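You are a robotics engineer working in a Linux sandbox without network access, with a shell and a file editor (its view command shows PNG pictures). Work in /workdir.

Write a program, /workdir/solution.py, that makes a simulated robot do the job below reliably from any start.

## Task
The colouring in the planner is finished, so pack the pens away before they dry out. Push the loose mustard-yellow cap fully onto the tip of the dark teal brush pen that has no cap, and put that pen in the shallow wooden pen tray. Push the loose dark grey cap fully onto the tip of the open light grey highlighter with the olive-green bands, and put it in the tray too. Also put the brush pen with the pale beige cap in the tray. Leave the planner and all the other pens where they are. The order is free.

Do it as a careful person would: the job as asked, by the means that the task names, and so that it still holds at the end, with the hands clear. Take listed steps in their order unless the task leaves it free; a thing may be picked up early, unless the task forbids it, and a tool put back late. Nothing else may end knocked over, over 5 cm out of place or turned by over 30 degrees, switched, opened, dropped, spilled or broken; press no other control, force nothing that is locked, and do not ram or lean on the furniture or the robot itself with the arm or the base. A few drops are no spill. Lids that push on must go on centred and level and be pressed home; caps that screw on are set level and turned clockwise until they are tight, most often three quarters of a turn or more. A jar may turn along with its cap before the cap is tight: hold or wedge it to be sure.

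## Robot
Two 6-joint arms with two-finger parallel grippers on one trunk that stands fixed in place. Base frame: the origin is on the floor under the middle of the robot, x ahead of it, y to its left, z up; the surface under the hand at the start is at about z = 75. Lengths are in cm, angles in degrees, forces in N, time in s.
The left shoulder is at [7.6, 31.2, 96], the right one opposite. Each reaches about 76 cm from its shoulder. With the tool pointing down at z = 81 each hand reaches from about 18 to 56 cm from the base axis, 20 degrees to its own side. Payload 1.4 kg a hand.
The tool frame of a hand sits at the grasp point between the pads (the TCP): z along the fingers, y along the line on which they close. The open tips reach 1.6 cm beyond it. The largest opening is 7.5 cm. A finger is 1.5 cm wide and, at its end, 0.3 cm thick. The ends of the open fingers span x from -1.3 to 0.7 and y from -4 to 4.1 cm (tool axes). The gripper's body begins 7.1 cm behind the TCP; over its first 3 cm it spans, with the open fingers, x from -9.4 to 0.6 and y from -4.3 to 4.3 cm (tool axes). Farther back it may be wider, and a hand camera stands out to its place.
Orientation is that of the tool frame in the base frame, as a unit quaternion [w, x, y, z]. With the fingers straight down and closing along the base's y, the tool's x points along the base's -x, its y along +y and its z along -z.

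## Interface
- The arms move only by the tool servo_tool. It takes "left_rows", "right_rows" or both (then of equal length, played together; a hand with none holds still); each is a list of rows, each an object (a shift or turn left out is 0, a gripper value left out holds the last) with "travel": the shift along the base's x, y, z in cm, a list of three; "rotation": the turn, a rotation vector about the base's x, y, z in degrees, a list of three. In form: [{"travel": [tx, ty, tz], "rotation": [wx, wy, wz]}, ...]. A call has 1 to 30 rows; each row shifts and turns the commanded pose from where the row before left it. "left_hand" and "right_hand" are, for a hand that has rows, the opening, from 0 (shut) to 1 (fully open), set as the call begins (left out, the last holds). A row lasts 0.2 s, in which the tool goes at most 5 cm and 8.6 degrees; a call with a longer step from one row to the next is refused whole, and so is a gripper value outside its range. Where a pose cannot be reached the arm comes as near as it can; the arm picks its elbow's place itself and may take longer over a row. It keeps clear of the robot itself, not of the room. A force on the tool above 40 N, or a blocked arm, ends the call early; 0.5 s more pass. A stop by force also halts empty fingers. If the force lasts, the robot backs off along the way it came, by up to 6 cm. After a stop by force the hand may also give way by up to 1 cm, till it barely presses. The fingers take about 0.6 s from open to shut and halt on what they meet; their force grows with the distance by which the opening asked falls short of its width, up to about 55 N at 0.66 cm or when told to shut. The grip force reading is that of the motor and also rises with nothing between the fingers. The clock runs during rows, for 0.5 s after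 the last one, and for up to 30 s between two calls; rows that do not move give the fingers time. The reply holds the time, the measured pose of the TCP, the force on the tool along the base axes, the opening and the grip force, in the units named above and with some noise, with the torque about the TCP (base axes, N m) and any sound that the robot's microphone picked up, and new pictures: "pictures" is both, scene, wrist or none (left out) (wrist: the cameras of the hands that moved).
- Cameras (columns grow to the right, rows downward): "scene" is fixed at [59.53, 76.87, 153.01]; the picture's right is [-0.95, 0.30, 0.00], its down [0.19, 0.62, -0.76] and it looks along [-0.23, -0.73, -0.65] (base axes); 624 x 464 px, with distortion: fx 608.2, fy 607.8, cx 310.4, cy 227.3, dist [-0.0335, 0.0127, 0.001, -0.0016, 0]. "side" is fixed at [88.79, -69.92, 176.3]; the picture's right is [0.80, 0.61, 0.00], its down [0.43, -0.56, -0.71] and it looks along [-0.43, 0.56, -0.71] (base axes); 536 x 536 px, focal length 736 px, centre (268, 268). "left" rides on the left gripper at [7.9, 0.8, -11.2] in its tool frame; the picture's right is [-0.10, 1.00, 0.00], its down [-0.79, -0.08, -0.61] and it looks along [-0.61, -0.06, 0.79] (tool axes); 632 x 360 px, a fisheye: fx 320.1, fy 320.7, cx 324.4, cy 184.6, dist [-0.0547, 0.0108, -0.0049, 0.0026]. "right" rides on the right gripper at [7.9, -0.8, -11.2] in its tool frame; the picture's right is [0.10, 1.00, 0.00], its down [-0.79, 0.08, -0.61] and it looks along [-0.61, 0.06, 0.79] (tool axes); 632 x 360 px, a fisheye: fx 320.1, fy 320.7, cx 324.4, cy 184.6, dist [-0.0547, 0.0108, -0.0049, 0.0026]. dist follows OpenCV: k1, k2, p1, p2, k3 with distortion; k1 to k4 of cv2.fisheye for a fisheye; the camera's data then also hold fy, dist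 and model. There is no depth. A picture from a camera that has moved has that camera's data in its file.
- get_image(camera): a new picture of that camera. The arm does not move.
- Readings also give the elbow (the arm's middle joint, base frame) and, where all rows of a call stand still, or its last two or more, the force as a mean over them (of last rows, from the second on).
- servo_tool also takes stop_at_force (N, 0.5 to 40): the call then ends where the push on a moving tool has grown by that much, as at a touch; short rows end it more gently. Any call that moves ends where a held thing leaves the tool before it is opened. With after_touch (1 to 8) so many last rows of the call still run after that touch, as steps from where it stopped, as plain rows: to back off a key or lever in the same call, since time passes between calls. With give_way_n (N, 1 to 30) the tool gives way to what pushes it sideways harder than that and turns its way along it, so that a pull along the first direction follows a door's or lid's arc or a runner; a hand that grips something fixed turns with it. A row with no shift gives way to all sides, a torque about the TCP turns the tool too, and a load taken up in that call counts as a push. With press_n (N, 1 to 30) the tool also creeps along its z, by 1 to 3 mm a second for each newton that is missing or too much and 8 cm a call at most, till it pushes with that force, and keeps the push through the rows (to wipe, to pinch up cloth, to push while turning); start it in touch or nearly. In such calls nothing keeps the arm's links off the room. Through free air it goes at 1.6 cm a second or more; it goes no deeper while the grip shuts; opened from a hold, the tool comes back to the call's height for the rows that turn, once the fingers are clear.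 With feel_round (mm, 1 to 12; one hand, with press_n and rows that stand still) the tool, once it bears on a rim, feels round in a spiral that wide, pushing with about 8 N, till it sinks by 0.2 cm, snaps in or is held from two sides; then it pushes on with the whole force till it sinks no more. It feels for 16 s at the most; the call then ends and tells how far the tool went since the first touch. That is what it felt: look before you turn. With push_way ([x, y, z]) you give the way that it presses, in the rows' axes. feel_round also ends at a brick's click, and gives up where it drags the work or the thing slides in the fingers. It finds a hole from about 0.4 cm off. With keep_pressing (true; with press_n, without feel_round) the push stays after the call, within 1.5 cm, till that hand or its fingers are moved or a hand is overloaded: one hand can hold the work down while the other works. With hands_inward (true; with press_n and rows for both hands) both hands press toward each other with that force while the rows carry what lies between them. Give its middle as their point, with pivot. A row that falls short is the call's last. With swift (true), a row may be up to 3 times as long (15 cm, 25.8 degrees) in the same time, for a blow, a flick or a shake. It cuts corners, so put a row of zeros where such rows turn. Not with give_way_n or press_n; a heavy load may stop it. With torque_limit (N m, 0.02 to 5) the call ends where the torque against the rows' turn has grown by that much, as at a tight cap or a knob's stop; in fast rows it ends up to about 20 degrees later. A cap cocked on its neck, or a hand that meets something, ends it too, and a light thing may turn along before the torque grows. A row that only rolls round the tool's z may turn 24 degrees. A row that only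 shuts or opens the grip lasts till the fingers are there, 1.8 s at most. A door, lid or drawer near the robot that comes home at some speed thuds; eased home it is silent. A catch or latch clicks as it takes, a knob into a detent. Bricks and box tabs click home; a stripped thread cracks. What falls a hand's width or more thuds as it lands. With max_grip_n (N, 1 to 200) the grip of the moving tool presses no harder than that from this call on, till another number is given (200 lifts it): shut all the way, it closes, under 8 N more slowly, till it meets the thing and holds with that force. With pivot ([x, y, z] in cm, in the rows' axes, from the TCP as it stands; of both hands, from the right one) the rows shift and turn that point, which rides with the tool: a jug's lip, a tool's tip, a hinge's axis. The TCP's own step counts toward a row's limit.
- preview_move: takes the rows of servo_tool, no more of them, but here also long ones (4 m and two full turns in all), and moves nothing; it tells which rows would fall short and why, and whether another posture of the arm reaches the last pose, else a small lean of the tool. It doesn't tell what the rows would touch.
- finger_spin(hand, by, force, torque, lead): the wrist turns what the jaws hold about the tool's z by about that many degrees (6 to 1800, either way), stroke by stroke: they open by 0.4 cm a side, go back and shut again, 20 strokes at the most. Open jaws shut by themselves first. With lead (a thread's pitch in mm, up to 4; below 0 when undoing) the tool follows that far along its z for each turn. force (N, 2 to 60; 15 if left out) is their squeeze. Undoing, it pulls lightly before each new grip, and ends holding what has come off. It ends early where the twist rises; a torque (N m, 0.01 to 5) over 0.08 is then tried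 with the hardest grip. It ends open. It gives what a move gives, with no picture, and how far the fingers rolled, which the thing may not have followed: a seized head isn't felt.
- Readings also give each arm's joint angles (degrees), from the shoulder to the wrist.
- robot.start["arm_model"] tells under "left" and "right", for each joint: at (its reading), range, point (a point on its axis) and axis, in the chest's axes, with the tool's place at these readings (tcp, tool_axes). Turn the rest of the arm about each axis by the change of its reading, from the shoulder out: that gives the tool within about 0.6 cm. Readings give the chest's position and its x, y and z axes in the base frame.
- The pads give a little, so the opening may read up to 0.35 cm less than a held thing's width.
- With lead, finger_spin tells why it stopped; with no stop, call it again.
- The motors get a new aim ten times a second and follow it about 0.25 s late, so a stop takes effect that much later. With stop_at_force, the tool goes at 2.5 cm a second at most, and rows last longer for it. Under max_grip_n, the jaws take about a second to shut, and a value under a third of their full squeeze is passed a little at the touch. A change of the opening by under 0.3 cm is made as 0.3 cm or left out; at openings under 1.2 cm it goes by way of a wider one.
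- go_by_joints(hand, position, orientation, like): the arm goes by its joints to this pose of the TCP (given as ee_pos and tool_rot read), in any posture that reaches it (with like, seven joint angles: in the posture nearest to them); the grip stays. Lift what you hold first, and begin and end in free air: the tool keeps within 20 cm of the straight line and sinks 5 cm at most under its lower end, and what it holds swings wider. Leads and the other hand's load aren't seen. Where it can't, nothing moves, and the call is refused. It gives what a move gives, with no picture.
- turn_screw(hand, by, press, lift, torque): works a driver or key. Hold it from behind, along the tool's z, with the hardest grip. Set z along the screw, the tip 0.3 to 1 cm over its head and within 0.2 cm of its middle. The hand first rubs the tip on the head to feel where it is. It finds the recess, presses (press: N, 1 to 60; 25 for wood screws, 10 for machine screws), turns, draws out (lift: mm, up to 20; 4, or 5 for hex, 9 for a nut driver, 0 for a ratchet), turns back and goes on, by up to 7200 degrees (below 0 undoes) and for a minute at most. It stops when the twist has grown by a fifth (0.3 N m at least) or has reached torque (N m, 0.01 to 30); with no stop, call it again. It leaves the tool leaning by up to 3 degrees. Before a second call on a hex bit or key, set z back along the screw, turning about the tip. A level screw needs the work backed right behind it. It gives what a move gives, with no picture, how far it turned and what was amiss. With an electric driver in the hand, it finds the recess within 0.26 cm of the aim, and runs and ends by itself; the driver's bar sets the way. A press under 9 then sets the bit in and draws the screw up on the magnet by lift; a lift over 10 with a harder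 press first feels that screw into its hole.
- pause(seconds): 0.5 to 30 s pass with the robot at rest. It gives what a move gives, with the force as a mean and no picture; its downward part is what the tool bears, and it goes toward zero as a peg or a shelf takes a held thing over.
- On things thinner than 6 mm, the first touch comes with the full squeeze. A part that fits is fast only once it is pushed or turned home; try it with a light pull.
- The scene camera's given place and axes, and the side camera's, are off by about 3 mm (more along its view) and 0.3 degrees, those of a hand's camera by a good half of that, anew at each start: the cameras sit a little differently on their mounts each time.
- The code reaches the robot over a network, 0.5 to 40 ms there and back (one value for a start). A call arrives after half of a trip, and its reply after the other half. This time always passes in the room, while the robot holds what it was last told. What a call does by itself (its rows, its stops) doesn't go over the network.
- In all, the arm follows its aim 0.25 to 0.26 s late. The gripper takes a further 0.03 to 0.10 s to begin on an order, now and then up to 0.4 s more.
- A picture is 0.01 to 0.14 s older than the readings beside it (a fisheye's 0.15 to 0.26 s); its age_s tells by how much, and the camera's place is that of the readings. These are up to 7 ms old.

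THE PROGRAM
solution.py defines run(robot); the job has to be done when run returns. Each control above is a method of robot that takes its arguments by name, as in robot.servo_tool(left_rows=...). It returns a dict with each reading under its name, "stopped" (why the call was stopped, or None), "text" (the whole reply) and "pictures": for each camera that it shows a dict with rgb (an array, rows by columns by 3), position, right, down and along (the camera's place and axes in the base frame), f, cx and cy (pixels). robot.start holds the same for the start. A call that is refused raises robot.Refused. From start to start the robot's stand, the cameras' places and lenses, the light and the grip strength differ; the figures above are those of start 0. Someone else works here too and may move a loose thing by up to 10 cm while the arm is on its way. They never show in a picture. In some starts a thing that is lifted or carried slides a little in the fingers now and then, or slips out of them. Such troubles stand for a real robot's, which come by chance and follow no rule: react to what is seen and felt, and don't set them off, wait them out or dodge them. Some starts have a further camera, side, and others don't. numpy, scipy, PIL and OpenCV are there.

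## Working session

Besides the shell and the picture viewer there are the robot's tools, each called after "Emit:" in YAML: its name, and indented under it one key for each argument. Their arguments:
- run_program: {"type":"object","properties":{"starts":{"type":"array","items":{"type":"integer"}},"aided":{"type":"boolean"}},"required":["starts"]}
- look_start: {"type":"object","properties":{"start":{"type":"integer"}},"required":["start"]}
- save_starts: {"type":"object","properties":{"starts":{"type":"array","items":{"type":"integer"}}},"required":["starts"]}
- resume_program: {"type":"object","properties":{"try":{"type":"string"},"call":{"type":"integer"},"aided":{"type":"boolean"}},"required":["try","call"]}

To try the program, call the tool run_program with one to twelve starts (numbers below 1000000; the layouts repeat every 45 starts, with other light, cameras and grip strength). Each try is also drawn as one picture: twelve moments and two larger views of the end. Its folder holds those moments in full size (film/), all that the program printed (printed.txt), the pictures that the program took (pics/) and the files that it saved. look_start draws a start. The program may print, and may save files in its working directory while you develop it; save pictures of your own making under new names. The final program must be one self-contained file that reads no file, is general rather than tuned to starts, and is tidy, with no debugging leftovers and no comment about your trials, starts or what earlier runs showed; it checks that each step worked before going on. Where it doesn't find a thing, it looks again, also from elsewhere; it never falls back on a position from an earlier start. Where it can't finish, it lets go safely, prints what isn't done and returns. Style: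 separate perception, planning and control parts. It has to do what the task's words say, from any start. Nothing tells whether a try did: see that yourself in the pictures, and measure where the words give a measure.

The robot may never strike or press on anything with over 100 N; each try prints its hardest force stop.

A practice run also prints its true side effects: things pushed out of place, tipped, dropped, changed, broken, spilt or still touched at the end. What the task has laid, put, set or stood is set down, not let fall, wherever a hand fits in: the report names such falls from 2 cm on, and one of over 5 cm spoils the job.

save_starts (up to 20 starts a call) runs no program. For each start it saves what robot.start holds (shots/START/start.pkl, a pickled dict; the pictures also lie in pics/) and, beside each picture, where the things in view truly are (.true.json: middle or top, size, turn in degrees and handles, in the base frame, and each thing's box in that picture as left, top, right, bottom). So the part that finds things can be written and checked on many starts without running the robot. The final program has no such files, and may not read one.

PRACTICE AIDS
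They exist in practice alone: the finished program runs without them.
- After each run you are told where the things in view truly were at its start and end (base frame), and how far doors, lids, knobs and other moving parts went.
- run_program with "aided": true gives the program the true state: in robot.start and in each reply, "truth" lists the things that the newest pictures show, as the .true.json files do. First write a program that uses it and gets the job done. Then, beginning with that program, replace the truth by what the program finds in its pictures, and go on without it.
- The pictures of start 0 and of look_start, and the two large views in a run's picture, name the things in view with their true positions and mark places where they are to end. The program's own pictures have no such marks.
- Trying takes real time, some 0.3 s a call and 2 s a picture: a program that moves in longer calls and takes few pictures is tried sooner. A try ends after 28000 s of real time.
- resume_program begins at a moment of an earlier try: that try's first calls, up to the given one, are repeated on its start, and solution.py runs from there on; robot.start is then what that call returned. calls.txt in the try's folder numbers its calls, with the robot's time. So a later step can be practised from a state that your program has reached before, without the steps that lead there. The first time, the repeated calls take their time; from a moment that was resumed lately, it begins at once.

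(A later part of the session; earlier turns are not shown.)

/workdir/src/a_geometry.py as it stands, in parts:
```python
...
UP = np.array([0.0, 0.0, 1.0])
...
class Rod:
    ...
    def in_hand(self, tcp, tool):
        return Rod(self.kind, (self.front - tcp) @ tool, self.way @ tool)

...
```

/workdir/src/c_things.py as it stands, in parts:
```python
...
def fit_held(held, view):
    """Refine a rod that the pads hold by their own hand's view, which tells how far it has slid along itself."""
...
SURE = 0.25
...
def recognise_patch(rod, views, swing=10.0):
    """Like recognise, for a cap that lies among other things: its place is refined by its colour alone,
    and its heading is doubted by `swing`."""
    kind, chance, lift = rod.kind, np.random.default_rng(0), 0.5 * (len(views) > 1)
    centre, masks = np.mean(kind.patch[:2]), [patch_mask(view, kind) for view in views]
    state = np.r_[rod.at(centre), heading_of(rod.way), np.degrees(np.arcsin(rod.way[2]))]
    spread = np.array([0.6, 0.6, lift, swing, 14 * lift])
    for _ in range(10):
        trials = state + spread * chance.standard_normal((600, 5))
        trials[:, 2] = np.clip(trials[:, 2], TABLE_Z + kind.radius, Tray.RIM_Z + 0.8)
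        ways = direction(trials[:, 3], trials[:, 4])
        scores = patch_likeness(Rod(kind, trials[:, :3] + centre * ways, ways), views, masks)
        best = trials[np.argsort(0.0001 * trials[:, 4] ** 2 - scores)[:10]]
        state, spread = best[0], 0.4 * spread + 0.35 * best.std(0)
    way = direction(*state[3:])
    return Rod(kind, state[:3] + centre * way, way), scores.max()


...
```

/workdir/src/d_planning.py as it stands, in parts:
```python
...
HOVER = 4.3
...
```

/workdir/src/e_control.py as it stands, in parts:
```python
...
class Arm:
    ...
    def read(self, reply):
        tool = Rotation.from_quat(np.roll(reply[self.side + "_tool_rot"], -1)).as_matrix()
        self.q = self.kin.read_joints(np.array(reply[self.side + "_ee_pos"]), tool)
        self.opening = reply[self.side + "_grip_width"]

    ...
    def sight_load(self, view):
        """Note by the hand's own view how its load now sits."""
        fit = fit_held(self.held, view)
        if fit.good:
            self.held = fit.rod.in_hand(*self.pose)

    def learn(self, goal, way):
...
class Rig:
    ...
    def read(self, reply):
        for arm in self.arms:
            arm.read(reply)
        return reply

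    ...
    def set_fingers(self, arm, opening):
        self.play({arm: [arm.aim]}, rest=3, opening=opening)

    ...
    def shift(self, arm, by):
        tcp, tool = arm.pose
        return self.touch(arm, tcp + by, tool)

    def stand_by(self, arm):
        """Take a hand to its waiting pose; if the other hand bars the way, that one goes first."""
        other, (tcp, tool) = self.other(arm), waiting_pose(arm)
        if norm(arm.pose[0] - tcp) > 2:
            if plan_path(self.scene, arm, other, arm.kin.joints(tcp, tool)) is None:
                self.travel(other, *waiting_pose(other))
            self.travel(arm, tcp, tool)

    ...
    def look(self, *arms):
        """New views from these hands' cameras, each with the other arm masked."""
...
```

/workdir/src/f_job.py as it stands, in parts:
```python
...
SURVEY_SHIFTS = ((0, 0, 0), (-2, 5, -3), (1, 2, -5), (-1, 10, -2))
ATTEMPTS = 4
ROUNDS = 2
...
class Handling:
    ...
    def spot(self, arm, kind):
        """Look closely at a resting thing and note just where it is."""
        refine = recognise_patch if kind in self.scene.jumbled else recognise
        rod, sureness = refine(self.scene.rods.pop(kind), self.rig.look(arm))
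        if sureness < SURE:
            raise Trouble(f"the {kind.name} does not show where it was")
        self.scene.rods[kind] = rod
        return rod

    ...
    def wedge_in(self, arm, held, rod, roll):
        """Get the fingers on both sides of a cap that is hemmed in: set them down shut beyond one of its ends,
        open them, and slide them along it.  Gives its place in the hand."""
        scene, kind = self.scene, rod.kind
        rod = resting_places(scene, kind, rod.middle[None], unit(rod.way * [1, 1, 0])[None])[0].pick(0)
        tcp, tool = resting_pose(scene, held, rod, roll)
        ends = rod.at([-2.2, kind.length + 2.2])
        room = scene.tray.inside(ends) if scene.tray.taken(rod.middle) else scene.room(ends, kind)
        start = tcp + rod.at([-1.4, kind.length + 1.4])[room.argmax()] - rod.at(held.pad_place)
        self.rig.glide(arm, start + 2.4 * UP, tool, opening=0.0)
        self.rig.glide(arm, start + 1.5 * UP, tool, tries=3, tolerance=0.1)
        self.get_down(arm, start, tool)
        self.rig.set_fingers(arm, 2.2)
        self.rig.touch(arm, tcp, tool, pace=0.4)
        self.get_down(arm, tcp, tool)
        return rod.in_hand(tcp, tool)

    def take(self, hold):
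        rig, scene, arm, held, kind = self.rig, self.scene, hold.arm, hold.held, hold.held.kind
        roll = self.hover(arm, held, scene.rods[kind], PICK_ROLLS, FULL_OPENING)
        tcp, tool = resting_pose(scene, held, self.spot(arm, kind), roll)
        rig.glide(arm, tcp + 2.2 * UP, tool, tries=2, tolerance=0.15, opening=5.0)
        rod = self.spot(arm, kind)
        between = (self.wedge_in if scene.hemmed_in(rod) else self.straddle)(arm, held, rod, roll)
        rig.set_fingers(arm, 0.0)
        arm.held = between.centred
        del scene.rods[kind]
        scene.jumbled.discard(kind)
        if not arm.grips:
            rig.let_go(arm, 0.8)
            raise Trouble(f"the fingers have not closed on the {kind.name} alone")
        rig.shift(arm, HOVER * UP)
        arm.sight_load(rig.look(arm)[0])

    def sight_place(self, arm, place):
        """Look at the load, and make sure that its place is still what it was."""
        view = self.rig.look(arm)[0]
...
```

```bash
cd /workdir; python3 - <<'EOF'
p='src/c_things.py'; s=open(p).read()
s=s.replace("np.argsort(0.0001 * trials","np.argsort(0.0002 * trials")
open(p,'w').write(s)
p='src/e_control.py'; s=open(p).read()
s=s.replace('''        """Note by the hand's own view how its load now sits."""
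        fit = fit_held(self.held, view)
        if fit.good:
            self.held = fit.rod.in_hand(*self.pose)
''','''        """Note by the hand's own view how its load now sits.  Gives whether the view shows that."""
        fit = fit_held(self.held, view)
        if fit.good:
            self.held = fit.rod.in_hand(*self.pose)
        return fit.good
''')
open(p,'w').write(s)
p='src/f_job.py'; s=open(p).read()
s=s.replace('''        rig.shift(arm, HOVER * UP)
        arm.sight_load(rig.look(arm)[0])
''','''        rig.shift(arm, HOVER * UP)
        if not arm.sight_load(rig.look(arm)[0]):
            rig.stand_by(arm)
            arm.sight_load(rig.look(arm)[0])
''')
s=s.replace("self.rig.set_fingers(arm, 2.2)","self.rig.set_fingers(arm, 2.6)")
s=s.replace('''        refine = recognise_patch if kind in self.scene.jumbled else recognise
        rod, sureness = refine(self.scene.rods.pop(kind), self.rig.look(arm))
        if sureness < SURE:
''','''        refine, least = (recognise_patch, 2 * SURE) if kind in self.scene.jumbled else (recognise, SURE)
        rod, sureness = refine(self.scene.rods.pop(kind), self.rig.look(arm))
        if sureness < least:
''')
s=s.replace("ATTEMPTS = 4","ATTEMPTS = 6")
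open(p,'w').write(s)
EOF
grep -h " load" runs/019*/notes.txt | awk '{for(i=1;i<=NF;i++) if($i=="sup") print ($(i+1)>0.5)?"ok":"bad"}' | sort | uniq -c; dev/build.sh dev/tail.py; cp -r src old/src_022
```

```text
      9 bad
    343 ok
2205 solution.py
```

Emit:
run_program:
  starts: [20,21,22,23,24,25,26,27,28,29]
  aided: true

```text
start 20: the program ran to its end; ended at 672 s after 305 calls; force stops 0; side effects: none; picture: runs/022_start20/film.png
truly, at the start (base frame, cm): ochre brush pen middle [54.0, 21.0, 75.5], turned -90.0 degrees; pen tray top [38.0, 0.0, 75.5], turned -90.0 degrees; olive highlighter middle [38.8, -23.0, 75.5], turned -90.0 degrees; sand brush pen middle [62.4, 16.0, 75.5], turned -114.0 degrees; brick brush pen middle [37.5, -1.7, 76.0], turned -90.0 degrees; mist brush pen middle [37.7, 0.3, 76.0], turned -90.0 degrees; cocoa brush pen middle [37.6, 2.4, 76.0], turned -90.0 degrees; pen tray middle [38.0, 0.0, 75.8], turned -90.0 degrees; sky brush pen middle [37.5, 4.4, 76.0], turned -90.0 degrees; plum brush pen middle [37.7, 6.5, 76.0], turned -90.0 degrees; coral brush pen middle [37.6, 8.5, 76.0], turned -90.0 degrees; brick pen cap middle [45.0, -1.7, 76.1], turned -90.0 degrees; moss brush pen middle [37.5, 10.6, 76.0], turned -90.0 degrees; mist pen cap middle [45.2, 0.3, 76.1], turned -90.0 degrees; cocoa pen cap middle [45.1, 2.4, 76.1], turned -90.0 degrees; swatch card middle [56.0, 45.0, 75.0], its own corners [[51.6, 49.7, 75.0], [53.1, 39.3, 75.0], [60.4, 40.3, 75.0], [58.9, 50.7, 75.0]], 100% lying open
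truly, at the end (base frame, cm): ochre brush pen middle [38.0, -4.5, 76.1], turned 90.0 degrees; pen tray top [38.0, 0.0, 75.5], turned -90.0 degrees; olive highlighter middle [38.5, -7.2, 76.1], turned -90.0 degrees; sand brush pen middle [37.7, -9.9, 76.0], turned -90.0 degrees; eraser middle [53.0, -52.0, 75.6], turned -70.0 degrees; swatch card middle [56.0, 45.0, 75.0], its own corners [[51.6, 49.7, 75.0], [53.1, 39.3, 75.0], [60.4, 40.3, 75.0], [58.9, 50.7, 75.0]], 100% lying open; moss brush pen middle [37.4, 10.6, 76.0], turned -90.0 degrees; coral brush pen middle [37.5, 8.5, 76.0], turned -90.0 degrees; olive highlighter cap middle [32.9, -7.3, 76.0], turned 90.0 degrees; moss pen cap middle [45.0, 10.5, 76.1], turned -90.0 degrees; sand pen cap middle [45.2, -9.9, 76.1], turned -90.0 degrees; plum brush pen middle [37.6, 6.5, 76.0], turned -90.0 degrees; misspelt label middle [54.5, -69.0, 75.0], turned -66.0 degrees; rose brush pen middle [66.7, -31.7, 75.5], turned 154.0 degrees; coral pen cap middle [45.1, 8.5, 76.1], turned -90.0 degrees; ochre pen cap middle [30.5, -4.5, 76.1], turned -90.0 degrees
truly, parts that move: label printer's power key slides from 0 (shut) to 2 (open) mm: -0 at the start, -0 to -0 on the way, -0 at the end; ink pad lid turns from 0 (shut) to 175 (open) degrees: -0 at the start, -0 to -0 on the way, -0 at the end; binder clip lever turns from 0 (shut) to 67 (open) degrees: 32.9 at the start, 32.9 to 32.9 on the way, 32.9 at the end; planner cover turns from 0 (shut) to 180 (open) degrees: 177.9 at the start, 177.9 to 177.9 on the way, 177.9 at the end
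Not done: the capped highlighter is not seen in the tray.
[305 t672] end cpu 56

start 21: the program ran to its end; ended at 608 s after 266 calls; force stops 0; side effects: none; picture: runs/022_start21/film.png
truly, at the start (base frame, cm): ochre brush pen middle [49.0, 16.0, 75.5], turned -90.0 degrees; pen tray top [33.0, -5.0, 75.5], turned -90.0 degrees; olive highlighter middle [33.8, -28.0, 75.5], turned -90.0 degrees; sand brush pen middle [57.4, 11.0, 75.5], turned -114.0 degrees; brick brush pen middle [32.4, -6.7, 76.0], turned -90.0 degrees; mist brush pen middle [32.6, -4.7, 76.0], turned -90.0 degrees; pen tray middle [33.0, -5.0, 75.8], turned -90.0 degrees; cocoa brush pen middle [32.5, -2.6, 76.0], turned -90.0 degrees; brick pen cap middle [40.0, -6.7, 76.1], turned -90.0 degrees; mist pen cap middle [40.2, -4.7, 76.1], turned -90.0 degrees; sky brush pen middle [32.5, -0.6, 76.0], turned -90.0 degrees; cocoa pen cap middle [40.1, -2.6, 76.1], turned -90.0 degrees; plum brush pen middle [32.7, 1.5, 76.0], turned -90.0 degrees; sky pen cap middle [40.0, -0.6, 76.1], turned -90.0 degrees; moss brush pen middle [32.5, 5.6, 76.0], turned -90.0 degrees; coral brush pen middle [32.6, 3.5, 76.0], turned -90.0 degrees
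truly, at the end (base frame, cm): ochre brush pen middle [33.1, -9.6, 76.1], turned 90.0 degrees; pen tray top [33.0, -5.1, 75.5], turned -90.0 degrees; olive highlighter middle [33.6, -12.3, 76.1], turned -90.0 degrees; sand brush pen middle [32.0, -15.0, 76.0], turned -90.0 degrees; swatch card middle [51.0, 40.0, 75.0], its own corners [[46.6, 44.7, 75.0], [48.1, 34.3, 75.0], [55.4, 35.3, 75.0], [53.9, 45.7, 75.0]], 100% lying open; eraser middle [48.0, -57.0, 75.6], turned -70.0 degrees; sand pen cap middle [39.6, -15.1, 76.1], turned -90.0 degrees; olive highlighter cap middle [28.0, -12.4, 76.1], turned 90.0 degrees; rose brush pen middle [61.7, -36.7, 75.5], turned 154.0 degrees; shopping card middle [59.0, 58.0, 75.0], its own corners [[55.8, 63.5, 75.0], [54.9, 53.1, 75.0], [62.2, 52.4, 75.0], [63.2, 62.9, 75.0]], 100% lying open; ochre pen cap middle [25.5, -9.6, 76.2], turned -90.0 degrees; ink pad lid middle [64.9, 40.0, 76.4], turned to -0.0 degrees (shut 0.0, open 175.0); sepia ink pad middle [65.0, 40.0, 75.6], turned -90.0 degrees; brick brush pen middle [32.4, -6.8, 76.0], turned -90.0 degrees; bookmark ribbon middle [51.9, -13.9, 75.1], its own corners [[55.2, -13.4, 75.6], [55.0, -12.6, 75.6], [48.6, -14.4, 75.0], [48.9, -15.2, 75.0]], 100% lying open; brick pen cap middle [40.0, -6.8, 76.1], turned -90.0 degrees
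truly, parts that move: binder clip lever turns from 0 (shut) to 67 (open) degrees: 32.9 at the start, 32.9 to 32.9 on the way, 32.9 at the end; ink pad lid turns from 0 (shut) to 175 (open) degrees: -0 at the start, -0 to -0 on the way, -0 at the end; planner cover turns from 0 (shut) to 180 (open) degrees: 177.9 at the start, 177.9 to 177.9 on the way, 177.9 at the end
All three pens lie capped in the tray.
[266 t608] end cpu 51

start 22: the program ran to its end; ended at 647 s after 284 calls; force stops 0; side effects: none; picture: runs/022_start22/film.png
truly, at the start (base frame, cm): ochre brush pen middle [44.0, 21.0, 75.5], turned -90.0 degrees; pen tray top [28.0, 0.0, 75.5], turned -90.0 degrees; olive highlighter middle [28.8, -23.0, 75.5], turned -90.0 degrees; sand brush pen middle [52.4, 16.0, 75.5], turned -114.0 degrees; brick brush pen middle [27.5, -1.7, 76.0], turned -90.0 degrees; brick pen cap middle [35.0, -1.7, 76.1], turned -90.0 degrees; mist brush pen middle [27.7, 0.3, 76.0], turned -90.0 degrees; pen tray middle [28.0, 0.0, 75.8], turned -90.0 degrees; mist pen cap middle [35.2, 0.3, 76.1], turned -90.0 degrees; cocoa brush pen middle [27.6, 2.4, 76.0], turned -90.0 degrees; cocoa pen cap middle [35.1, 2.4, 76.1], turned -90.0 degrees; sky brush pen middle [27.5, 4.4, 76.0], turned -90.0 degrees; sky pen cap middle [35.0, 4.4, 76.1], turned -90.0 degrees; swatch card middle [46.0, 45.0, 75.0], its own corners [[41.6, 49.7, 75.0], [43.1, 39.3, 75.0], [50.4, 40.3, 75.0], [48.9, 50.7, 75.0]], 100% lying open; bookmark ribbon middle [46.9, -8.9, 75.1], its own corners [[50.2, -8.4, 75.6], [50.0, -7.6, 75.6], [43.6, -9.4, 75.0], [43.9, -10.2, 75.0]], 100% lying open; olive highlighter cap middle [35.0, -30.9, 76.8], turned -90.0 degrees
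truly, at the end (base frame, cm): ochre brush pen middle [28.7, -4.3, 76.1], turned 89.0 degrees; pen tray top [28.0, 0.0, 75.5], turned -90.0 degrees; olive highlighter middle [28.6, -7.7, 76.1], turned -91.0 degrees; sand brush pen middle [27.9, -10.1, 76.0], turned -91.0 degrees; eraser middle [43.0, -52.0, 75.6], turned -70.0 degrees; swatch card middle [46.0, 45.0, 75.0], its own corners [[41.6, 49.7, 75.0], [43.1, 39.3, 75.0], [50.4, 40.3, 75.0], [48.9, 50.7, 75.0]], 100% lying open; rose brush pen middle [56.7, -31.7, 75.5], turned 154.0 degrees; ink pad lid middle [59.9, 45.0, 76.4], turned to -0.0 degrees (shut 0.0, open 175.0); sepia ink pad middle [60.0, 45.0, 75.6], turned -90.0 degrees; misspelt label middle [44.5, -69.0, 75.0], turned -66.0 degrees; sand pen cap middle [35.4, -10.2, 76.1], turned -91.0 degrees; moss pen cap middle [35.0, 10.6, 76.1], turned -90.0 degrees; moss brush pen middle [27.5, 10.6, 76.0], turned -90.0 degrees; rose pen cap middle [60.1, -24.9, 75.6], turned 154.0 degrees; coral pen cap middle [35.1, 8.5, 76.1], turned -90.0 degrees; coral brush pen middle [27.6, 8.5, 76.0], turned -90.0 degrees
truly, parts that move: ink pad lid turns from 0 (shut) to 175 (open) degrees: -0 at the start, -0 to -0 on the way, -0 at the end; label printer's power key slides from 0 (shut) to 2 (open) mm: -0 at the start, -0 to -0 on the way, -0 at the end; print key slides from 0 (shut) to 2 (open) mm: -0 at the start, -0 to -0 on the way, -0 at the end; binder clip lever turns from 0 (shut) to 67 (open) degrees: 32.9 at the start, 32.9 to 32.9 on the way, 32.9 at the end; binder clip lever turns from 0 (shut) to 68 (open) degrees: 31.4 at the start, 31.4 to 31.4 on the way, 31.4 at the end; planner cover turns from 0 (shut) to 180 (open) degrees: 177.9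 at the start, 177.9 to 177.9 on the way, 177.9 at the end
All three pens lie capped in the tray.
[284 t647] end cpu 54

start 23: the program ran to its end; ended at 646 s after 287 calls; force stops 0; side effects: none; picture: runs/022_start23/film.png
truly, at the start (base frame, cm): ochre brush pen middle [49.0, 21.0, 75.5], turned -90.0 degrees; pen tray top [33.0, 0.0, 75.5], turned -90.0 degrees; olive highlighter middle [33.8, -23.0, 75.5], turned -90.0 degrees; sand brush pen middle [57.4, 16.0, 75.5], turned -114.0 degrees; brick brush pen middle [32.5, -1.7, 76.0], turned -90.0 degrees; mist brush pen middle [32.7, 0.3, 76.0], turned -90.0 degrees; pen tray middle [33.0, 0.0, 75.8], turned -90.0 degrees; brick pen cap middle [40.0, -1.7, 76.1], turned -90.0 degrees; cocoa brush pen middle [32.6, 2.4, 76.0], turned -90.0 degrees; mist pen cap middle [40.2, 0.3, 76.1], turned -90.0 degrees; sky brush pen middle [32.5, 4.4, 76.0], turned -90.0 degrees; cocoa pen cap middle [40.1, 2.4, 76.1], turned -90.0 degrees; plum brush pen middle [32.7, 6.5, 76.0], turned -90.0 degrees; olive highlighter cap middle [40.0, -30.9, 76.8], turned -90.0 degrees; sky pen cap middle [40.0, 4.4, 76.1], turned -90.0 degrees; coral brush pen middle [32.6, 8.5, 76.0], turned -90.0 degrees
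truly, at the end (base frame, cm): ochre brush pen middle [33.8, -4.4, 76.1], turned 90.0 degrees; pen tray top [33.0, 0.0, 75.5], turned -90.0 degrees; olive highlighter middle [33.6, -7.1, 76.1], turned -90.0 degrees; sand brush pen middle [32.9, -9.7, 76.0], turned -90.0 degrees; eraser middle [48.0, -52.0, 75.6], turned -70.0 degrees; swatch card middle [51.0, 45.0, 75.0], its own corners [[46.6, 49.7, 75.0], [48.1, 39.3, 75.0], [55.4, 40.3, 75.0], [53.9, 50.7, 75.0]], 100% lying open; moss brush pen middle [32.5, 10.6, 76.0], turned -90.0 degrees; rose brush pen middle [61.7, -31.7, 75.5], turned 154.0 degrees; moss pen cap middle [40.0, 10.6, 76.1], turned -90.0 degrees; sand pen cap middle [40.5, -9.8, 76.1], turned -90.0 degrees; ink pad lid middle [64.9, 45.0, 76.4], turned to -0.0 degrees (shut 0.0, open 175.0); misspelt label middle [49.5, -69.0, 75.0], turned -66.0 degrees; sepia ink pad middle [65.0, 45.0, 75.6], turned -90.0 degrees; coral brush pen middle [32.6, 8.5, 76.0], turned -90.0 degrees; olive highlighter cap middle [28.0, -7.2, 76.1], turned 90.0 degrees; coral pen cap middle [40.1, 8.5, 76.1], turned -90.0 degrees
truly, parts that move: label printer's power key slides from 0 (shut) to 2 (open) mm: -0 at the start, -0 to -0 on the way, -0 at the end; print key slides from 0 (shut) to 2 (open) mm: -0 at the start, -0 to -0 on the way, -0 at the end; binder clip lever turns from 0 (shut) to 67 (open) degrees: 32.9 at the start, 32.9 to 32.9 on the way, 32.9 at the end; ink pad lid turns from 0 (shut) to 175 (open) degrees: -0 at the start, -0 to -0 on the way, -0 at the end; binder clip lever turns from 0 (shut) to 68 (open) degrees: 31.4 at the start, 31.4 to 31.4 on the way, 31.4 at the end; planner cover turns from 0 (shut) to 180 (open) degrees: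 177.9 at the start, 177.9 to 177.9 on the way, 177.9 at the end
All three pens lie capped in the tray.
[287 t646] end cpu 58

start 24: the program ran to its end; ended at 1293 s after 528 calls; force stops 0; side effects: none; picture: runs/022_start24/film.png
truly, at the start (base frame, cm): ochre brush pen middle [49.0, 16.0, 75.5], turned -90.0 degrees; pen tray top [33.0, -5.0, 75.5], turned -90.0 degrees; olive highlighter middle [33.8, -28.0, 75.5], turned -90.0 degrees; sand brush pen middle [57.4, 11.0, 75.5], turned -114.0 degrees; brick brush pen middle [32.4, -6.7, 76.0], turned -90.0 degrees; brick pen cap middle [40.0, -6.7, 76.1], turned -90.0 degrees; mist brush pen middle [32.6, -4.7, 76.0], turned -90.0 degrees; pen tray middle [33.0, -5.0, 75.8], turned -90.0 degrees; mist pen cap middle [40.2, -4.7, 76.1], turned -90.0 degrees; cocoa brush pen middle [32.5, -2.6, 76.0], turned -90.0 degrees; cocoa pen cap middle [40.1, -2.6, 76.1], turned -90.0 degrees; sky brush pen middle [32.5, -0.6, 76.0], turned -90.0 degrees; olive highlighter cap middle [40.0, -35.9, 76.8], turned -90.0 degrees; sky pen cap middle [40.0, -0.6, 76.1], turned -90.0 degrees; bookmark ribbon middle [51.9, -13.9, 75.1], its own corners [[55.2, -13.4, 75.6], [55.0, -12.6, 75.6], [48.6, -14.4, 75.0], [48.9, -15.2, 75.0]], 100% lying open; plum brush pen middle [32.7, 1.5, 76.0], turned -90.0 degrees
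truly, at the end (base frame, cm): ochre brush pen middle [33.8, 38.1, 75.6], turned 173.0 degrees; pen tray top [33.0, -5.0, 75.5], turned -90.0 degrees; olive highlighter middle [33.6, -12.0, 76.1], turned -90.0 degrees; sand brush pen middle [32.9, -9.4, 76.0], turned -90.0 degrees; ochre pen cap middle [32.9, 30.6, 75.6], turned -7.0 degrees; swatch card middle [51.0, 40.0, 75.0], its own corners [[46.6, 44.7, 75.0], [48.1, 34.3, 75.0], [55.4, 35.3, 75.0], [53.9, 45.7, 75.0]], 100% lying open; eraser middle [48.0, -57.0, 75.6], turned -70.0 degrees; olive highlighter cap middle [28.0, -11.9, 76.1], turned -90.0 degrees; rose brush pen middle [61.7, -36.7, 75.5], turned 154.0 degrees; shopping card middle [59.0, 58.0, 75.0], its own corners [[55.8, 63.5, 75.0], [54.9, 53.1, 75.0], [62.2, 52.4, 75.0], [63.2, 62.9, 75.0]], 100% lying open; ink pad lid middle [64.9, 40.0, 76.4], turned to -0.0 degrees (shut 0.0, open 175.0); sand pen cap middle [40.5, -9.5, 76.1], turned -90.0 degrees; sepia ink pad middle [65.0, 40.0, 75.6], turned -90.0 degrees; brick brush pen middle [32.4, -6.7, 76.0], turned -90.0 degrees; bookmark ribbon middle [51.9, -13.9, 75.1], its own corners [[55.2, -13.4, 75.6], [55.0, -12.6, 75.6], [48.6, -14.4, 75.0], [48.9, -15.2, 75.0]], 100% lying open; moss brush pen middle [32.4, 5.6, 76.0], turned -90.0 degrees
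truly, parts that move: binder clip lever turns from 0 (shut) to 67 (open) degrees: 32.9 at the start, 32.9 to 32.9 on the way, 32.9 at the end; ink pad lid turns from 0 (shut) to 175 (open) degrees: -0 at the start, -0 to -0 on the way, -0 at the end; binder clip lever turns from 0 (shut) to 68 (open) degrees: 31.4 at the start, 31.4 to 31.4 on the way, 31.4 at the end; planner cover turns from 0 (shut) to 180 (open) degrees: 177.9 at the start, 177.9 to 177.9 on the way, 177.9 at the end; planner spine turns from -2 (shut) to 93 (open) degrees: 89 at the start, 89 to 89 on the way, 89 at the end
Trouble: a move was cut short: stopped in row 27 (right hand): the held thing left the tool; the commanded pose is now the measured one.
Trouble: a move was cut short: out of reach.
Trouble: a move was cut short: out of reach.
Trouble: the left hand fell short.
Trouble: the left hand does not get down to its place.
Trouble: the left hand does not get down to its place.
Trouble: the left hand does not get down to its place.
Trouble: the left hand does not get down to its place.
Trouble: the left hand does not get down to its place.
Trouble: the left hand does not get down to its place.
Trouble: the left hand does not get down to its place.
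Not done: the capped brush pen is not seen in the tray.
[528 t1293] end cpu 100

start 25: the program ran to its end; ended at 653 s after 286 calls; force stops 0; side effects: none; picture: runs/022_start25/film.png
truly, at the start (base frame, cm): ochre brush pen middle [44.0, 21.0, 75.5], turned -90.0 degrees; pen tray top [28.0, 0.0, 75.5], turned -90.0 degrees; olive highlighter middle [28.8, -23.0, 75.5], turned -90.0 degrees; sand brush pen middle [52.4, 16.0, 75.5], turned -114.0 degrees; brick pen cap middle [35.0, -1.7, 76.1], turned -90.0 degrees; brick brush pen middle [27.5, -1.7, 76.0], turned -90.0 degrees; mist pen cap middle [35.2, 0.3, 76.1], turned -90.0 degrees; mist brush pen middle [27.7, 0.3, 76.0], turned -90.0 degrees; pen tray middle [28.0, 0.0, 75.8], turned -90.0 degrees; olive highlighter cap middle [35.0, -30.9, 76.8], turned -90.0 degrees; cocoa pen cap middle [35.1, 2.4, 76.1], turned -90.0 degrees; cocoa brush pen middle [27.6, 2.4, 76.0], turned -90.0 degrees; bookmark ribbon middle [46.9, -8.9, 75.1], its own corners [[50.2, -8.4, 75.6], [50.0, -7.6, 75.6], [43.6, -9.4, 75.0], [43.9, -10.2, 75.0]], 100% lying open; sky pen cap middle [35.0, 4.4, 76.1], turned -90.0 degrees; sky brush pen middle [27.5, 4.4, 76.0], turned -90.0 degrees; plum pen cap middle [35.2, 6.5, 76.1], turned -90.0 degrees
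truly, at the end (base frame, cm): ochre brush pen middle [28.9, -4.1, 76.1], turned 90.0 degrees; pen tray top [28.0, 0.0, 75.5], turned -90.0 degrees; olive highlighter middle [28.6, -7.5, 76.1], turned -90.0 degrees; sand brush pen middle [27.9, -9.9, 76.0], turned -91.0 degrees; eraser middle [43.0, -52.0, 75.6], turned -70.0 degrees; swatch card middle [46.0, 45.0, 75.0], its own corners [[41.6, 49.7, 75.0], [43.1, 39.3, 75.0], [50.4, 40.3, 75.0], [48.9, 50.7, 75.0]], 100% lying open; rose brush pen middle [56.7, -31.7, 75.5], turned 154.0 degrees; ink pad lid middle [59.9, 45.0, 76.4], turned to -0.0 degrees (shut 0.0, open 175.0); sepia ink pad middle [60.0, 45.0, 75.6], turned -90.0 degrees; misspelt label middle [44.5, -69.0, 75.0], turned -66.0 degrees; moss pen cap middle [35.0, 10.6, 76.1], turned -90.0 degrees; moss brush pen middle [27.5, 10.6, 76.0], turned -90.0 degrees; sand pen cap middle [35.4, -10.0, 76.1], turned -91.0 degrees; coral pen cap middle [35.1, 8.6, 76.1], turned -90.0 degrees; coral brush pen middle [27.6, 8.6, 76.0], turned -90.0 degrees; plum pen cap middle [35.2, 6.5, 76.1], turned -90.0 degrees
truly, parts that move: label printer's power key slides from 0 (shut) to 2 (open) mm: -0 at the start, -0 to -0 on the way, -0 at the end; print key slides from 0 (shut) to 2 (open) mm: -0 at the start, -0 to -0 on the way, -0 at the end; binder clip lever turns from 0 (shut) to 67 (open) degrees: 32.9 at the start, 32.3 to 32.9 on the way, 32.3 at the end; ink pad lid turns from 0 (shut) to 175 (open) degrees: -0 at the start, -0 to -0 on the way, -0 at the end; binder clip lever turns from 0 (shut) to 68 (open) degrees: 31.4 at the start, 31.4 to 31.4 on the way, 31.4 at the end; planner cover turns from 0 (shut) to 180 (open) degrees: 177.9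 at the start, 177.9 to 177.9 on the way, 177.9 at the end
All three pens lie capped in the tray.
[286 t653] end cpu 58

start 26: the program ran to its end; ended at 839 s after 369 calls; force stops 1, the hardest at 40 N; side effects: none; picture: runs/022_start26/film.png
truly, at the start (base frame, cm): ochre brush pen middle [49.0, 21.0, 75.5], turned -90.0 degrees; pen tray top [33.0, 0.0, 75.5], turned -90.0 degrees; olive highlighter middle [33.8, -23.0, 75.5], turned -90.0 degrees; sand brush pen middle [57.4, 16.0, 75.5], turned -114.0 degrees; brick brush pen middle [32.5, -1.7, 76.0], turned -90.0 degrees; mist brush pen middle [32.7, 0.3, 76.0], turned -90.0 degrees; pen tray middle [33.0, 0.0, 75.8], turned -90.0 degrees; brick pen cap middle [40.0, -1.7, 76.1], turned -90.0 degrees; cocoa brush pen middle [32.6, 2.4, 76.0], turned -90.0 degrees; mist pen cap middle [40.2, 0.3, 76.1], turned -90.0 degrees; sky brush pen middle [32.5, 4.4, 76.0], turned -90.0 degrees; cocoa pen cap middle [40.1, 2.4, 76.1], turned -90.0 degrees; plum brush pen middle [32.7, 6.5, 76.0], turned -90.0 degrees; sky pen cap middle [40.0, 4.4, 76.1], turned -90.0 degrees; olive highlighter cap middle [40.0, -30.9, 76.8], turned -90.0 degrees; plum pen cap middle [40.2, 6.5, 76.1], turned -90.0 degrees
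truly, at the end (base frame, cm): ochre brush pen middle [33.0, -4.5, 76.1], turned 91.0 degrees; pen tray top [33.0, 0.0, 75.5], turned -90.0 degrees; olive highlighter middle [33.5, -7.3, 76.1], turned -91.0 degrees; sand brush pen middle [32.9, -10.0, 76.0], turned -90.0 degrees; eraser middle [48.0, -52.0, 75.6], turned -70.0 degrees; swatch card middle [51.0, 45.0, 75.0], its own corners [[46.6, 49.7, 75.0], [48.1, 39.3, 75.0], [55.4, 40.3, 75.0], [53.9, 50.7, 75.0]], 100% lying open; moss brush pen middle [32.4, 10.6, 76.0], turned -90.0 degrees; rose brush pen middle [61.7, -31.7, 75.5], turned 154.0 degrees; moss pen cap middle [40.0, 10.6, 76.1], turned -90.0 degrees; coral brush pen middle [32.5, 8.5, 76.0], turned -90.0 degrees; misspelt label middle [49.5, -69.0, 75.0], turned -66.0 degrees; sand pen cap middle [40.4, -10.0, 76.1], turned -90.0 degrees; ink pad lid middle [64.9, 45.0, 76.4], turned to -0.0 degrees (shut 0.0, open 175.0); sepia ink pad middle [65.0, 45.0, 75.6], turned -90.0 degrees; coral pen cap middle [40.1, 8.5, 76.1], turned -90.0 degrees; plum brush pen middle [32.6, 6.5, 76.0], turned -90.0 degrees
truly, parts that move: label printer's power key slides from 0 (shut) to 2 (open) mm: -0 at the start, -0 to -0 on the way, -0 at the end; print key slides from 0 (shut) to 2 (open) mm: -0 at the start, -0 to -0 on the way, -0 at the end; binder clip lever turns from 0 (shut) to 67 (open) degrees: 32.9 at the start, 32.9 to 32.9 on the way, 32.9 at the end; ink pad lid turns from 0 (shut) to 175 (open) degrees: -0 at the start, -0 to -0 on the way, -0 at the end; binder clip lever turns from 0 (shut) to 68 (open) degrees: 31.4 at the start, 31.4 to 31.4 on the way, 31.4 at the end; planner cover turns from 0 (shut) to 180 (open) degrees: 177.9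 at the start, 177.9 to 177.9 on the way, 177.9 at the end
Trouble: a move was cut short: stopped in row 1 (right hand): the force on the tool passed its limit at 40 N (the readings are from after the stop); the commanded pose is now the measured one.
Trouble: a move was cut short: out of reach.
Trouble: a move was cut short: out of reach.
All three pens lie capped in the tray.
[369 t839] end cpu 73

start 27: the program ran to its end; ended at 705 s after 321 calls; force stops 0; side effects: none; picture: runs/022_start27/film.png
truly, at the start (base frame, cm): ochre brush pen middle [49.0, 16.0, 75.5], turned -90.0 degrees; pen tray top [33.0, -5.0, 75.5], turned -90.0 degrees; olive highlighter middle [33.8, -28.0, 75.5], turned -90.0 degrees; sand brush pen middle [57.4, 11.0, 75.5], turned -114.0 degrees; brick brush pen middle [32.4, -6.7, 76.0], turned -90.0 degrees; mist brush pen middle [32.6, -4.7, 76.0], turned -90.0 degrees; pen tray middle [33.0, -5.0, 75.8], turned -90.0 degrees; cocoa brush pen middle [32.5, -2.6, 76.0], turned -90.0 degrees; brick pen cap middle [40.0, -6.7, 76.1], turned -90.0 degrees; sky brush pen middle [32.5, -0.6, 76.0], turned -90.0 degrees; mist pen cap middle [40.2, -4.7, 76.1], turned -90.0 degrees; cocoa pen cap middle [40.1, -2.6, 76.1], turned -90.0 degrees; plum brush pen middle [32.7, 1.5, 76.0], turned -90.0 degrees; sky pen cap middle [40.0, -0.6, 76.1], turned -90.0 degrees; coral brush pen middle [32.6, 3.5, 76.0], turned -90.0 degrees; ochre pen cap middle [37.6, 23.0, 75.6], turned -90.0 degrees
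truly, at the end (base frame, cm): ochre brush pen middle [33.1, -9.2, 76.1], turned 90.0 degrees; pen tray top [33.0, -5.0, 75.5], turned -90.0 degrees; olive highlighter middle [33.4, -12.0, 76.1], turned -90.0 degrees; sand brush pen middle [32.7, -15.0, 76.0], turned -90.0 degrees; swatch card middle [51.0, 40.0, 75.0], its own corners [[46.6, 44.7, 75.0], [48.1, 34.3, 75.0], [55.4, 35.3, 75.0], [53.9, 45.7, 75.0]], 100% lying open; eraser middle [48.0, -57.0, 75.6], turned -70.0 degrees; sand pen cap middle [40.3, -15.0, 76.1], turned -90.0 degrees; olive highlighter cap middle [27.8, -11.8, 76.1], turned -90.0 degrees; rose brush pen middle [61.7, -36.7, 75.5], turned 154.0 degrees; ochre pen cap middle [25.5, -9.2, 76.1], turned -91.0 degrees; ink pad lid middle [64.9, 40.0, 76.4], turned to -0.0 degrees (shut 0.0, open 175.0); sepia ink pad middle [65.0, 40.0, 75.6], turned -90.0 degrees; brick brush pen middle [32.4, -6.7, 76.0], turned -90.0 degrees; bookmark ribbon middle [51.9, -13.9, 75.1], its own corners [[55.2, -13.4, 75.6], [55.0, -12.6, 75.6], [48.6, -14.4, 75.0], [48.9, -15.2, 75.0]], 100% lying open; brick pen cap middle [40.0, -6.7, 76.1], turned -90.0 degrees; rose pen cap middle [65.1, -29.9, 75.6], turned 154.0 degrees
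truly, parts that move: binder clip lever turns from 0 (shut) to 67 (open) degrees: 32.9 at the start, 32.9 to 32.9 on the way, 32.9 at the end; ink pad lid turns from 0 (shut) to 175 (open) degrees: -0 at the start, -0 to -0 on the way, -0 at the end; planner cover turns from 0 (shut) to 180 (open) degrees: 177.9 at the start, 177.9 to 177.9 on the way, 177.9 at the end
All three pens lie capped in the tray.
[321 t705] end cpu 56

start 28: the program ran to its end; ended at 678 s after 298 calls; force stops 0; side effects: none; picture: runs/022_start28/film.png
truly, at the start (base frame, cm): ochre brush pen middle [44.0, 21.0, 75.5], turned -90.0 degrees; pen tray top [28.0, 0.0, 75.5], turned -90.0 degrees; olive highlighter middle [28.8, -23.0, 75.5], turned -90.0 degrees; sand brush pen middle [52.4, 16.0, 75.5], turned -114.0 degrees; brick pen cap middle [35.0, -1.7, 76.1], turned -90.0 degrees; brick brush pen middle [27.5, -1.7, 76.0], turned -90.0 degrees; mist pen cap middle [35.2, 0.3, 76.1], turned -90.0 degrees; mist brush pen middle [27.7, 0.3, 76.0], turned -90.0 degrees; pen tray middle [28.0, 0.0, 75.8], turned -90.0 degrees; cocoa pen cap middle [35.1, 2.4, 76.1], turned -90.0 degrees; cocoa brush pen middle [27.6, 2.4, 76.0], turned -90.0 degrees; sky pen cap middle [35.0, 4.4, 76.1], turned -90.0 degrees; bookmark ribbon middle [46.9, -8.9, 75.1], its own corners [[50.2, -8.4, 75.6], [50.0, -7.6, 75.6], [43.6, -9.4, 75.0], [43.9, -10.2, 75.0]], 100% lying open; sky brush pen middle [27.5, 4.4, 76.0], turned -90.0 degrees; olive highlighter cap middle [35.0, -30.9, 76.8], turned -90.0 degrees; plum pen cap middle [35.2, 6.5, 76.1], turned -90.0 degrees
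truly, at the end (base frame, cm): ochre brush pen middle [28.9, -3.8, 76.1], turned 89.0 degrees; pen tray top [28.0, 0.0, 75.5], turned -90.0 degrees; olive highlighter middle [28.7, -7.9, 76.1], turned -90.0 degrees; sand brush pen middle [27.8, -10.1, 76.0], turned -90.0 degrees; eraser middle [43.0, -52.0, 75.6], turned -70.0 degrees; swatch card middle [46.0, 45.0, 75.0], its own corners [[41.6, 49.7, 75.0], [43.1, 39.3, 75.0], [50.4, 40.3, 75.0], [48.9, 50.7, 75.0]], 100% lying open; rose brush pen middle [56.7, -31.7, 75.5], turned 154.0 degrees; ink pad lid middle [59.9, 45.0, 76.4], turned to -0.0 degrees (shut 0.0, open 175.0); sepia ink pad middle [60.0, 45.0, 75.6], turned -90.0 degrees; misspelt label middle [44.5, -69.0, 75.0], turned -66.0 degrees; moss brush pen middle [27.5, 10.6, 76.0], turned -90.0 degrees; moss pen cap middle [35.0, 10.6, 76.1], turned -90.0 degrees; label printer's power key middle [51.6, -68.4, 78.8], slid to -0.0 (shut 0.0, open 0.2); sand pen cap middle [35.3, -10.2, 76.1], turned -90.0 degrees; coral brush pen middle [27.6, 8.5, 76.0], turned -90.0 degrees; coral pen cap middle [35.1, 8.5, 76.1], turned -90.0 degrees
truly, parts that move: label printer's power key slides from 0 (shut) to 2 (open) mm: -0 at the start, -0 to -0 on the way, -0 at the end; ink pad lid turns from 0 (shut) to 175 (open) degrees: -0 at the start, -0 to -0 on the way, -0 at the end; print key slides from 0 (shut) to 2 (open) mm: -0 at the start, -0 to -0 on the way, -0 at the end; binder clip lever turns from 0 (shut) to 67 (open) degrees: 32.9 at the start, 32.9 to 32.9 on the way, 32.9 at the end; binder clip lever turns from 0 (shut) to 68 (open) degrees: 31.4 at the start, 31.4 to 31.4 on the way, 31.4 at the end; planner cover turns from 0 (shut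) to 180 (open) degrees: 177.9 at the start, 177.9 to 177.9 on the way, 177.9 at the end
All three pens lie capped in the tray.
[298 t678] end cpu 57

start 29: the program ran to its end; ended at 653 s after 283 calls; force stops 0; side effects: none; picture: runs/022_start29/film.png
truly, at the start (base frame, cm): ochre brush pen middle [49.0, 21.0, 75.5], turned -90.0 degrees; pen tray top [33.0, 0.0, 75.5], turned -90.0 degrees; olive highlighter middle [33.8, -23.0, 75.5], turned -90.0 degrees; sand brush pen middle [57.4, 16.0, 75.5], turned -114.0 degrees; brick brush pen middle [32.5, -1.7, 76.0], turned -90.0 degrees; mist brush pen middle [32.7, 0.3, 76.0], turned -90.0 degrees; pen tray middle [33.0, 0.0, 75.8], turned -90.0 degrees; brick pen cap middle [40.0, -1.7, 76.1], turned -90.0 degrees; cocoa brush pen middle [32.6, 2.4, 76.0], turned -90.0 degrees; mist pen cap middle [40.2, 0.3, 76.1], turned -90.0 degrees; sky brush pen middle [32.5, 4.4, 76.0], turned -90.0 degrees; cocoa pen cap middle [40.1, 2.4, 76.1], turned -90.0 degrees; plum brush pen middle [32.7, 6.5, 76.0], turned -90.0 degrees; sky pen cap middle [40.0, 4.4, 76.1], turned -90.0 degrees; coral brush pen middle [32.6, 8.5, 76.0], turned -90.0 degrees; olive highlighter cap middle [40.0, -30.9, 76.8], turned -90.0 degrees
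truly, at the end (base frame, cm): ochre brush pen middle [33.9, -4.6, 76.1], turned 90.0 degrees; pen tray top [33.0, 0.0, 75.5], turned -90.0 degrees; olive highlighter middle [33.7, -7.4, 76.1], turned -90.0 degrees; sand brush pen middle [32.9, -10.2, 76.0], turned -90.0 degrees; eraser middle [48.0, -52.0, 75.6], turned -70.0 degrees; swatch card middle [51.0, 45.0, 75.0], its own corners [[46.6, 49.7, 75.0], [48.1, 39.3, 75.0], [55.4, 40.3, 75.0], [53.9, 50.7, 75.0]], 100% lying open; moss brush pen middle [32.5, 10.6, 76.0], turned -90.0 degrees; rose brush pen middle [61.7, -31.7, 75.5], turned 154.0 degrees; moss pen cap middle [40.0, 10.6, 76.1], turned -90.0 degrees; sand pen cap middle [40.5, -10.2, 76.1], turned -90.0 degrees; coral brush pen middle [32.6, 8.5, 76.0], turned -90.0 degrees; misspelt label middle [49.5, -69.0, 75.0], turned -66.0 degrees; ink pad lid middle [64.9, 45.0, 76.4], turned to -0.0 degrees (shut 0.0, open 175.0); sepia ink pad middle [65.0, 45.0, 75.6], turned -90.0 degrees; olive highlighter cap middle [28.0, -7.5, 76.1], turned 90.0 degrees; coral pen cap middle [40.1, 8.5, 76.1], turned -90.0 degrees
truly, parts that move: label printer's power key slides from 0 (shut) to 2 (open) mm: -0 at the start, -0 to -0 on the way, -0 at the end; print key slides from 0 (shut) to 2 (open) mm: -0 at the start, -0 to -0 on the way, -0 at the end; binder clip lever turns from 0 (shut) to 67 (open) degrees: 32.9 at the start, 32.9 to 32.9 on the way, 32.9 at the end; ink pad lid turns from 0 (shut) to 175 (open) degrees: -0 at the start, -0 to -0 on the way, -0 at the end; binder clip lever turns from 0 (shut) to 68 (open) degrees: 31.4 at the start, 31.4 to 31.4 on the way, 31.4 at the end; planner cover turns from 0 (shut) to 180 (open) degrees: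 177.9 at the start, 177.9 to 177.9 on the way, 177.9 at the end
All three pens lie capped in the tray.
[283 t653] end cpu 59
```

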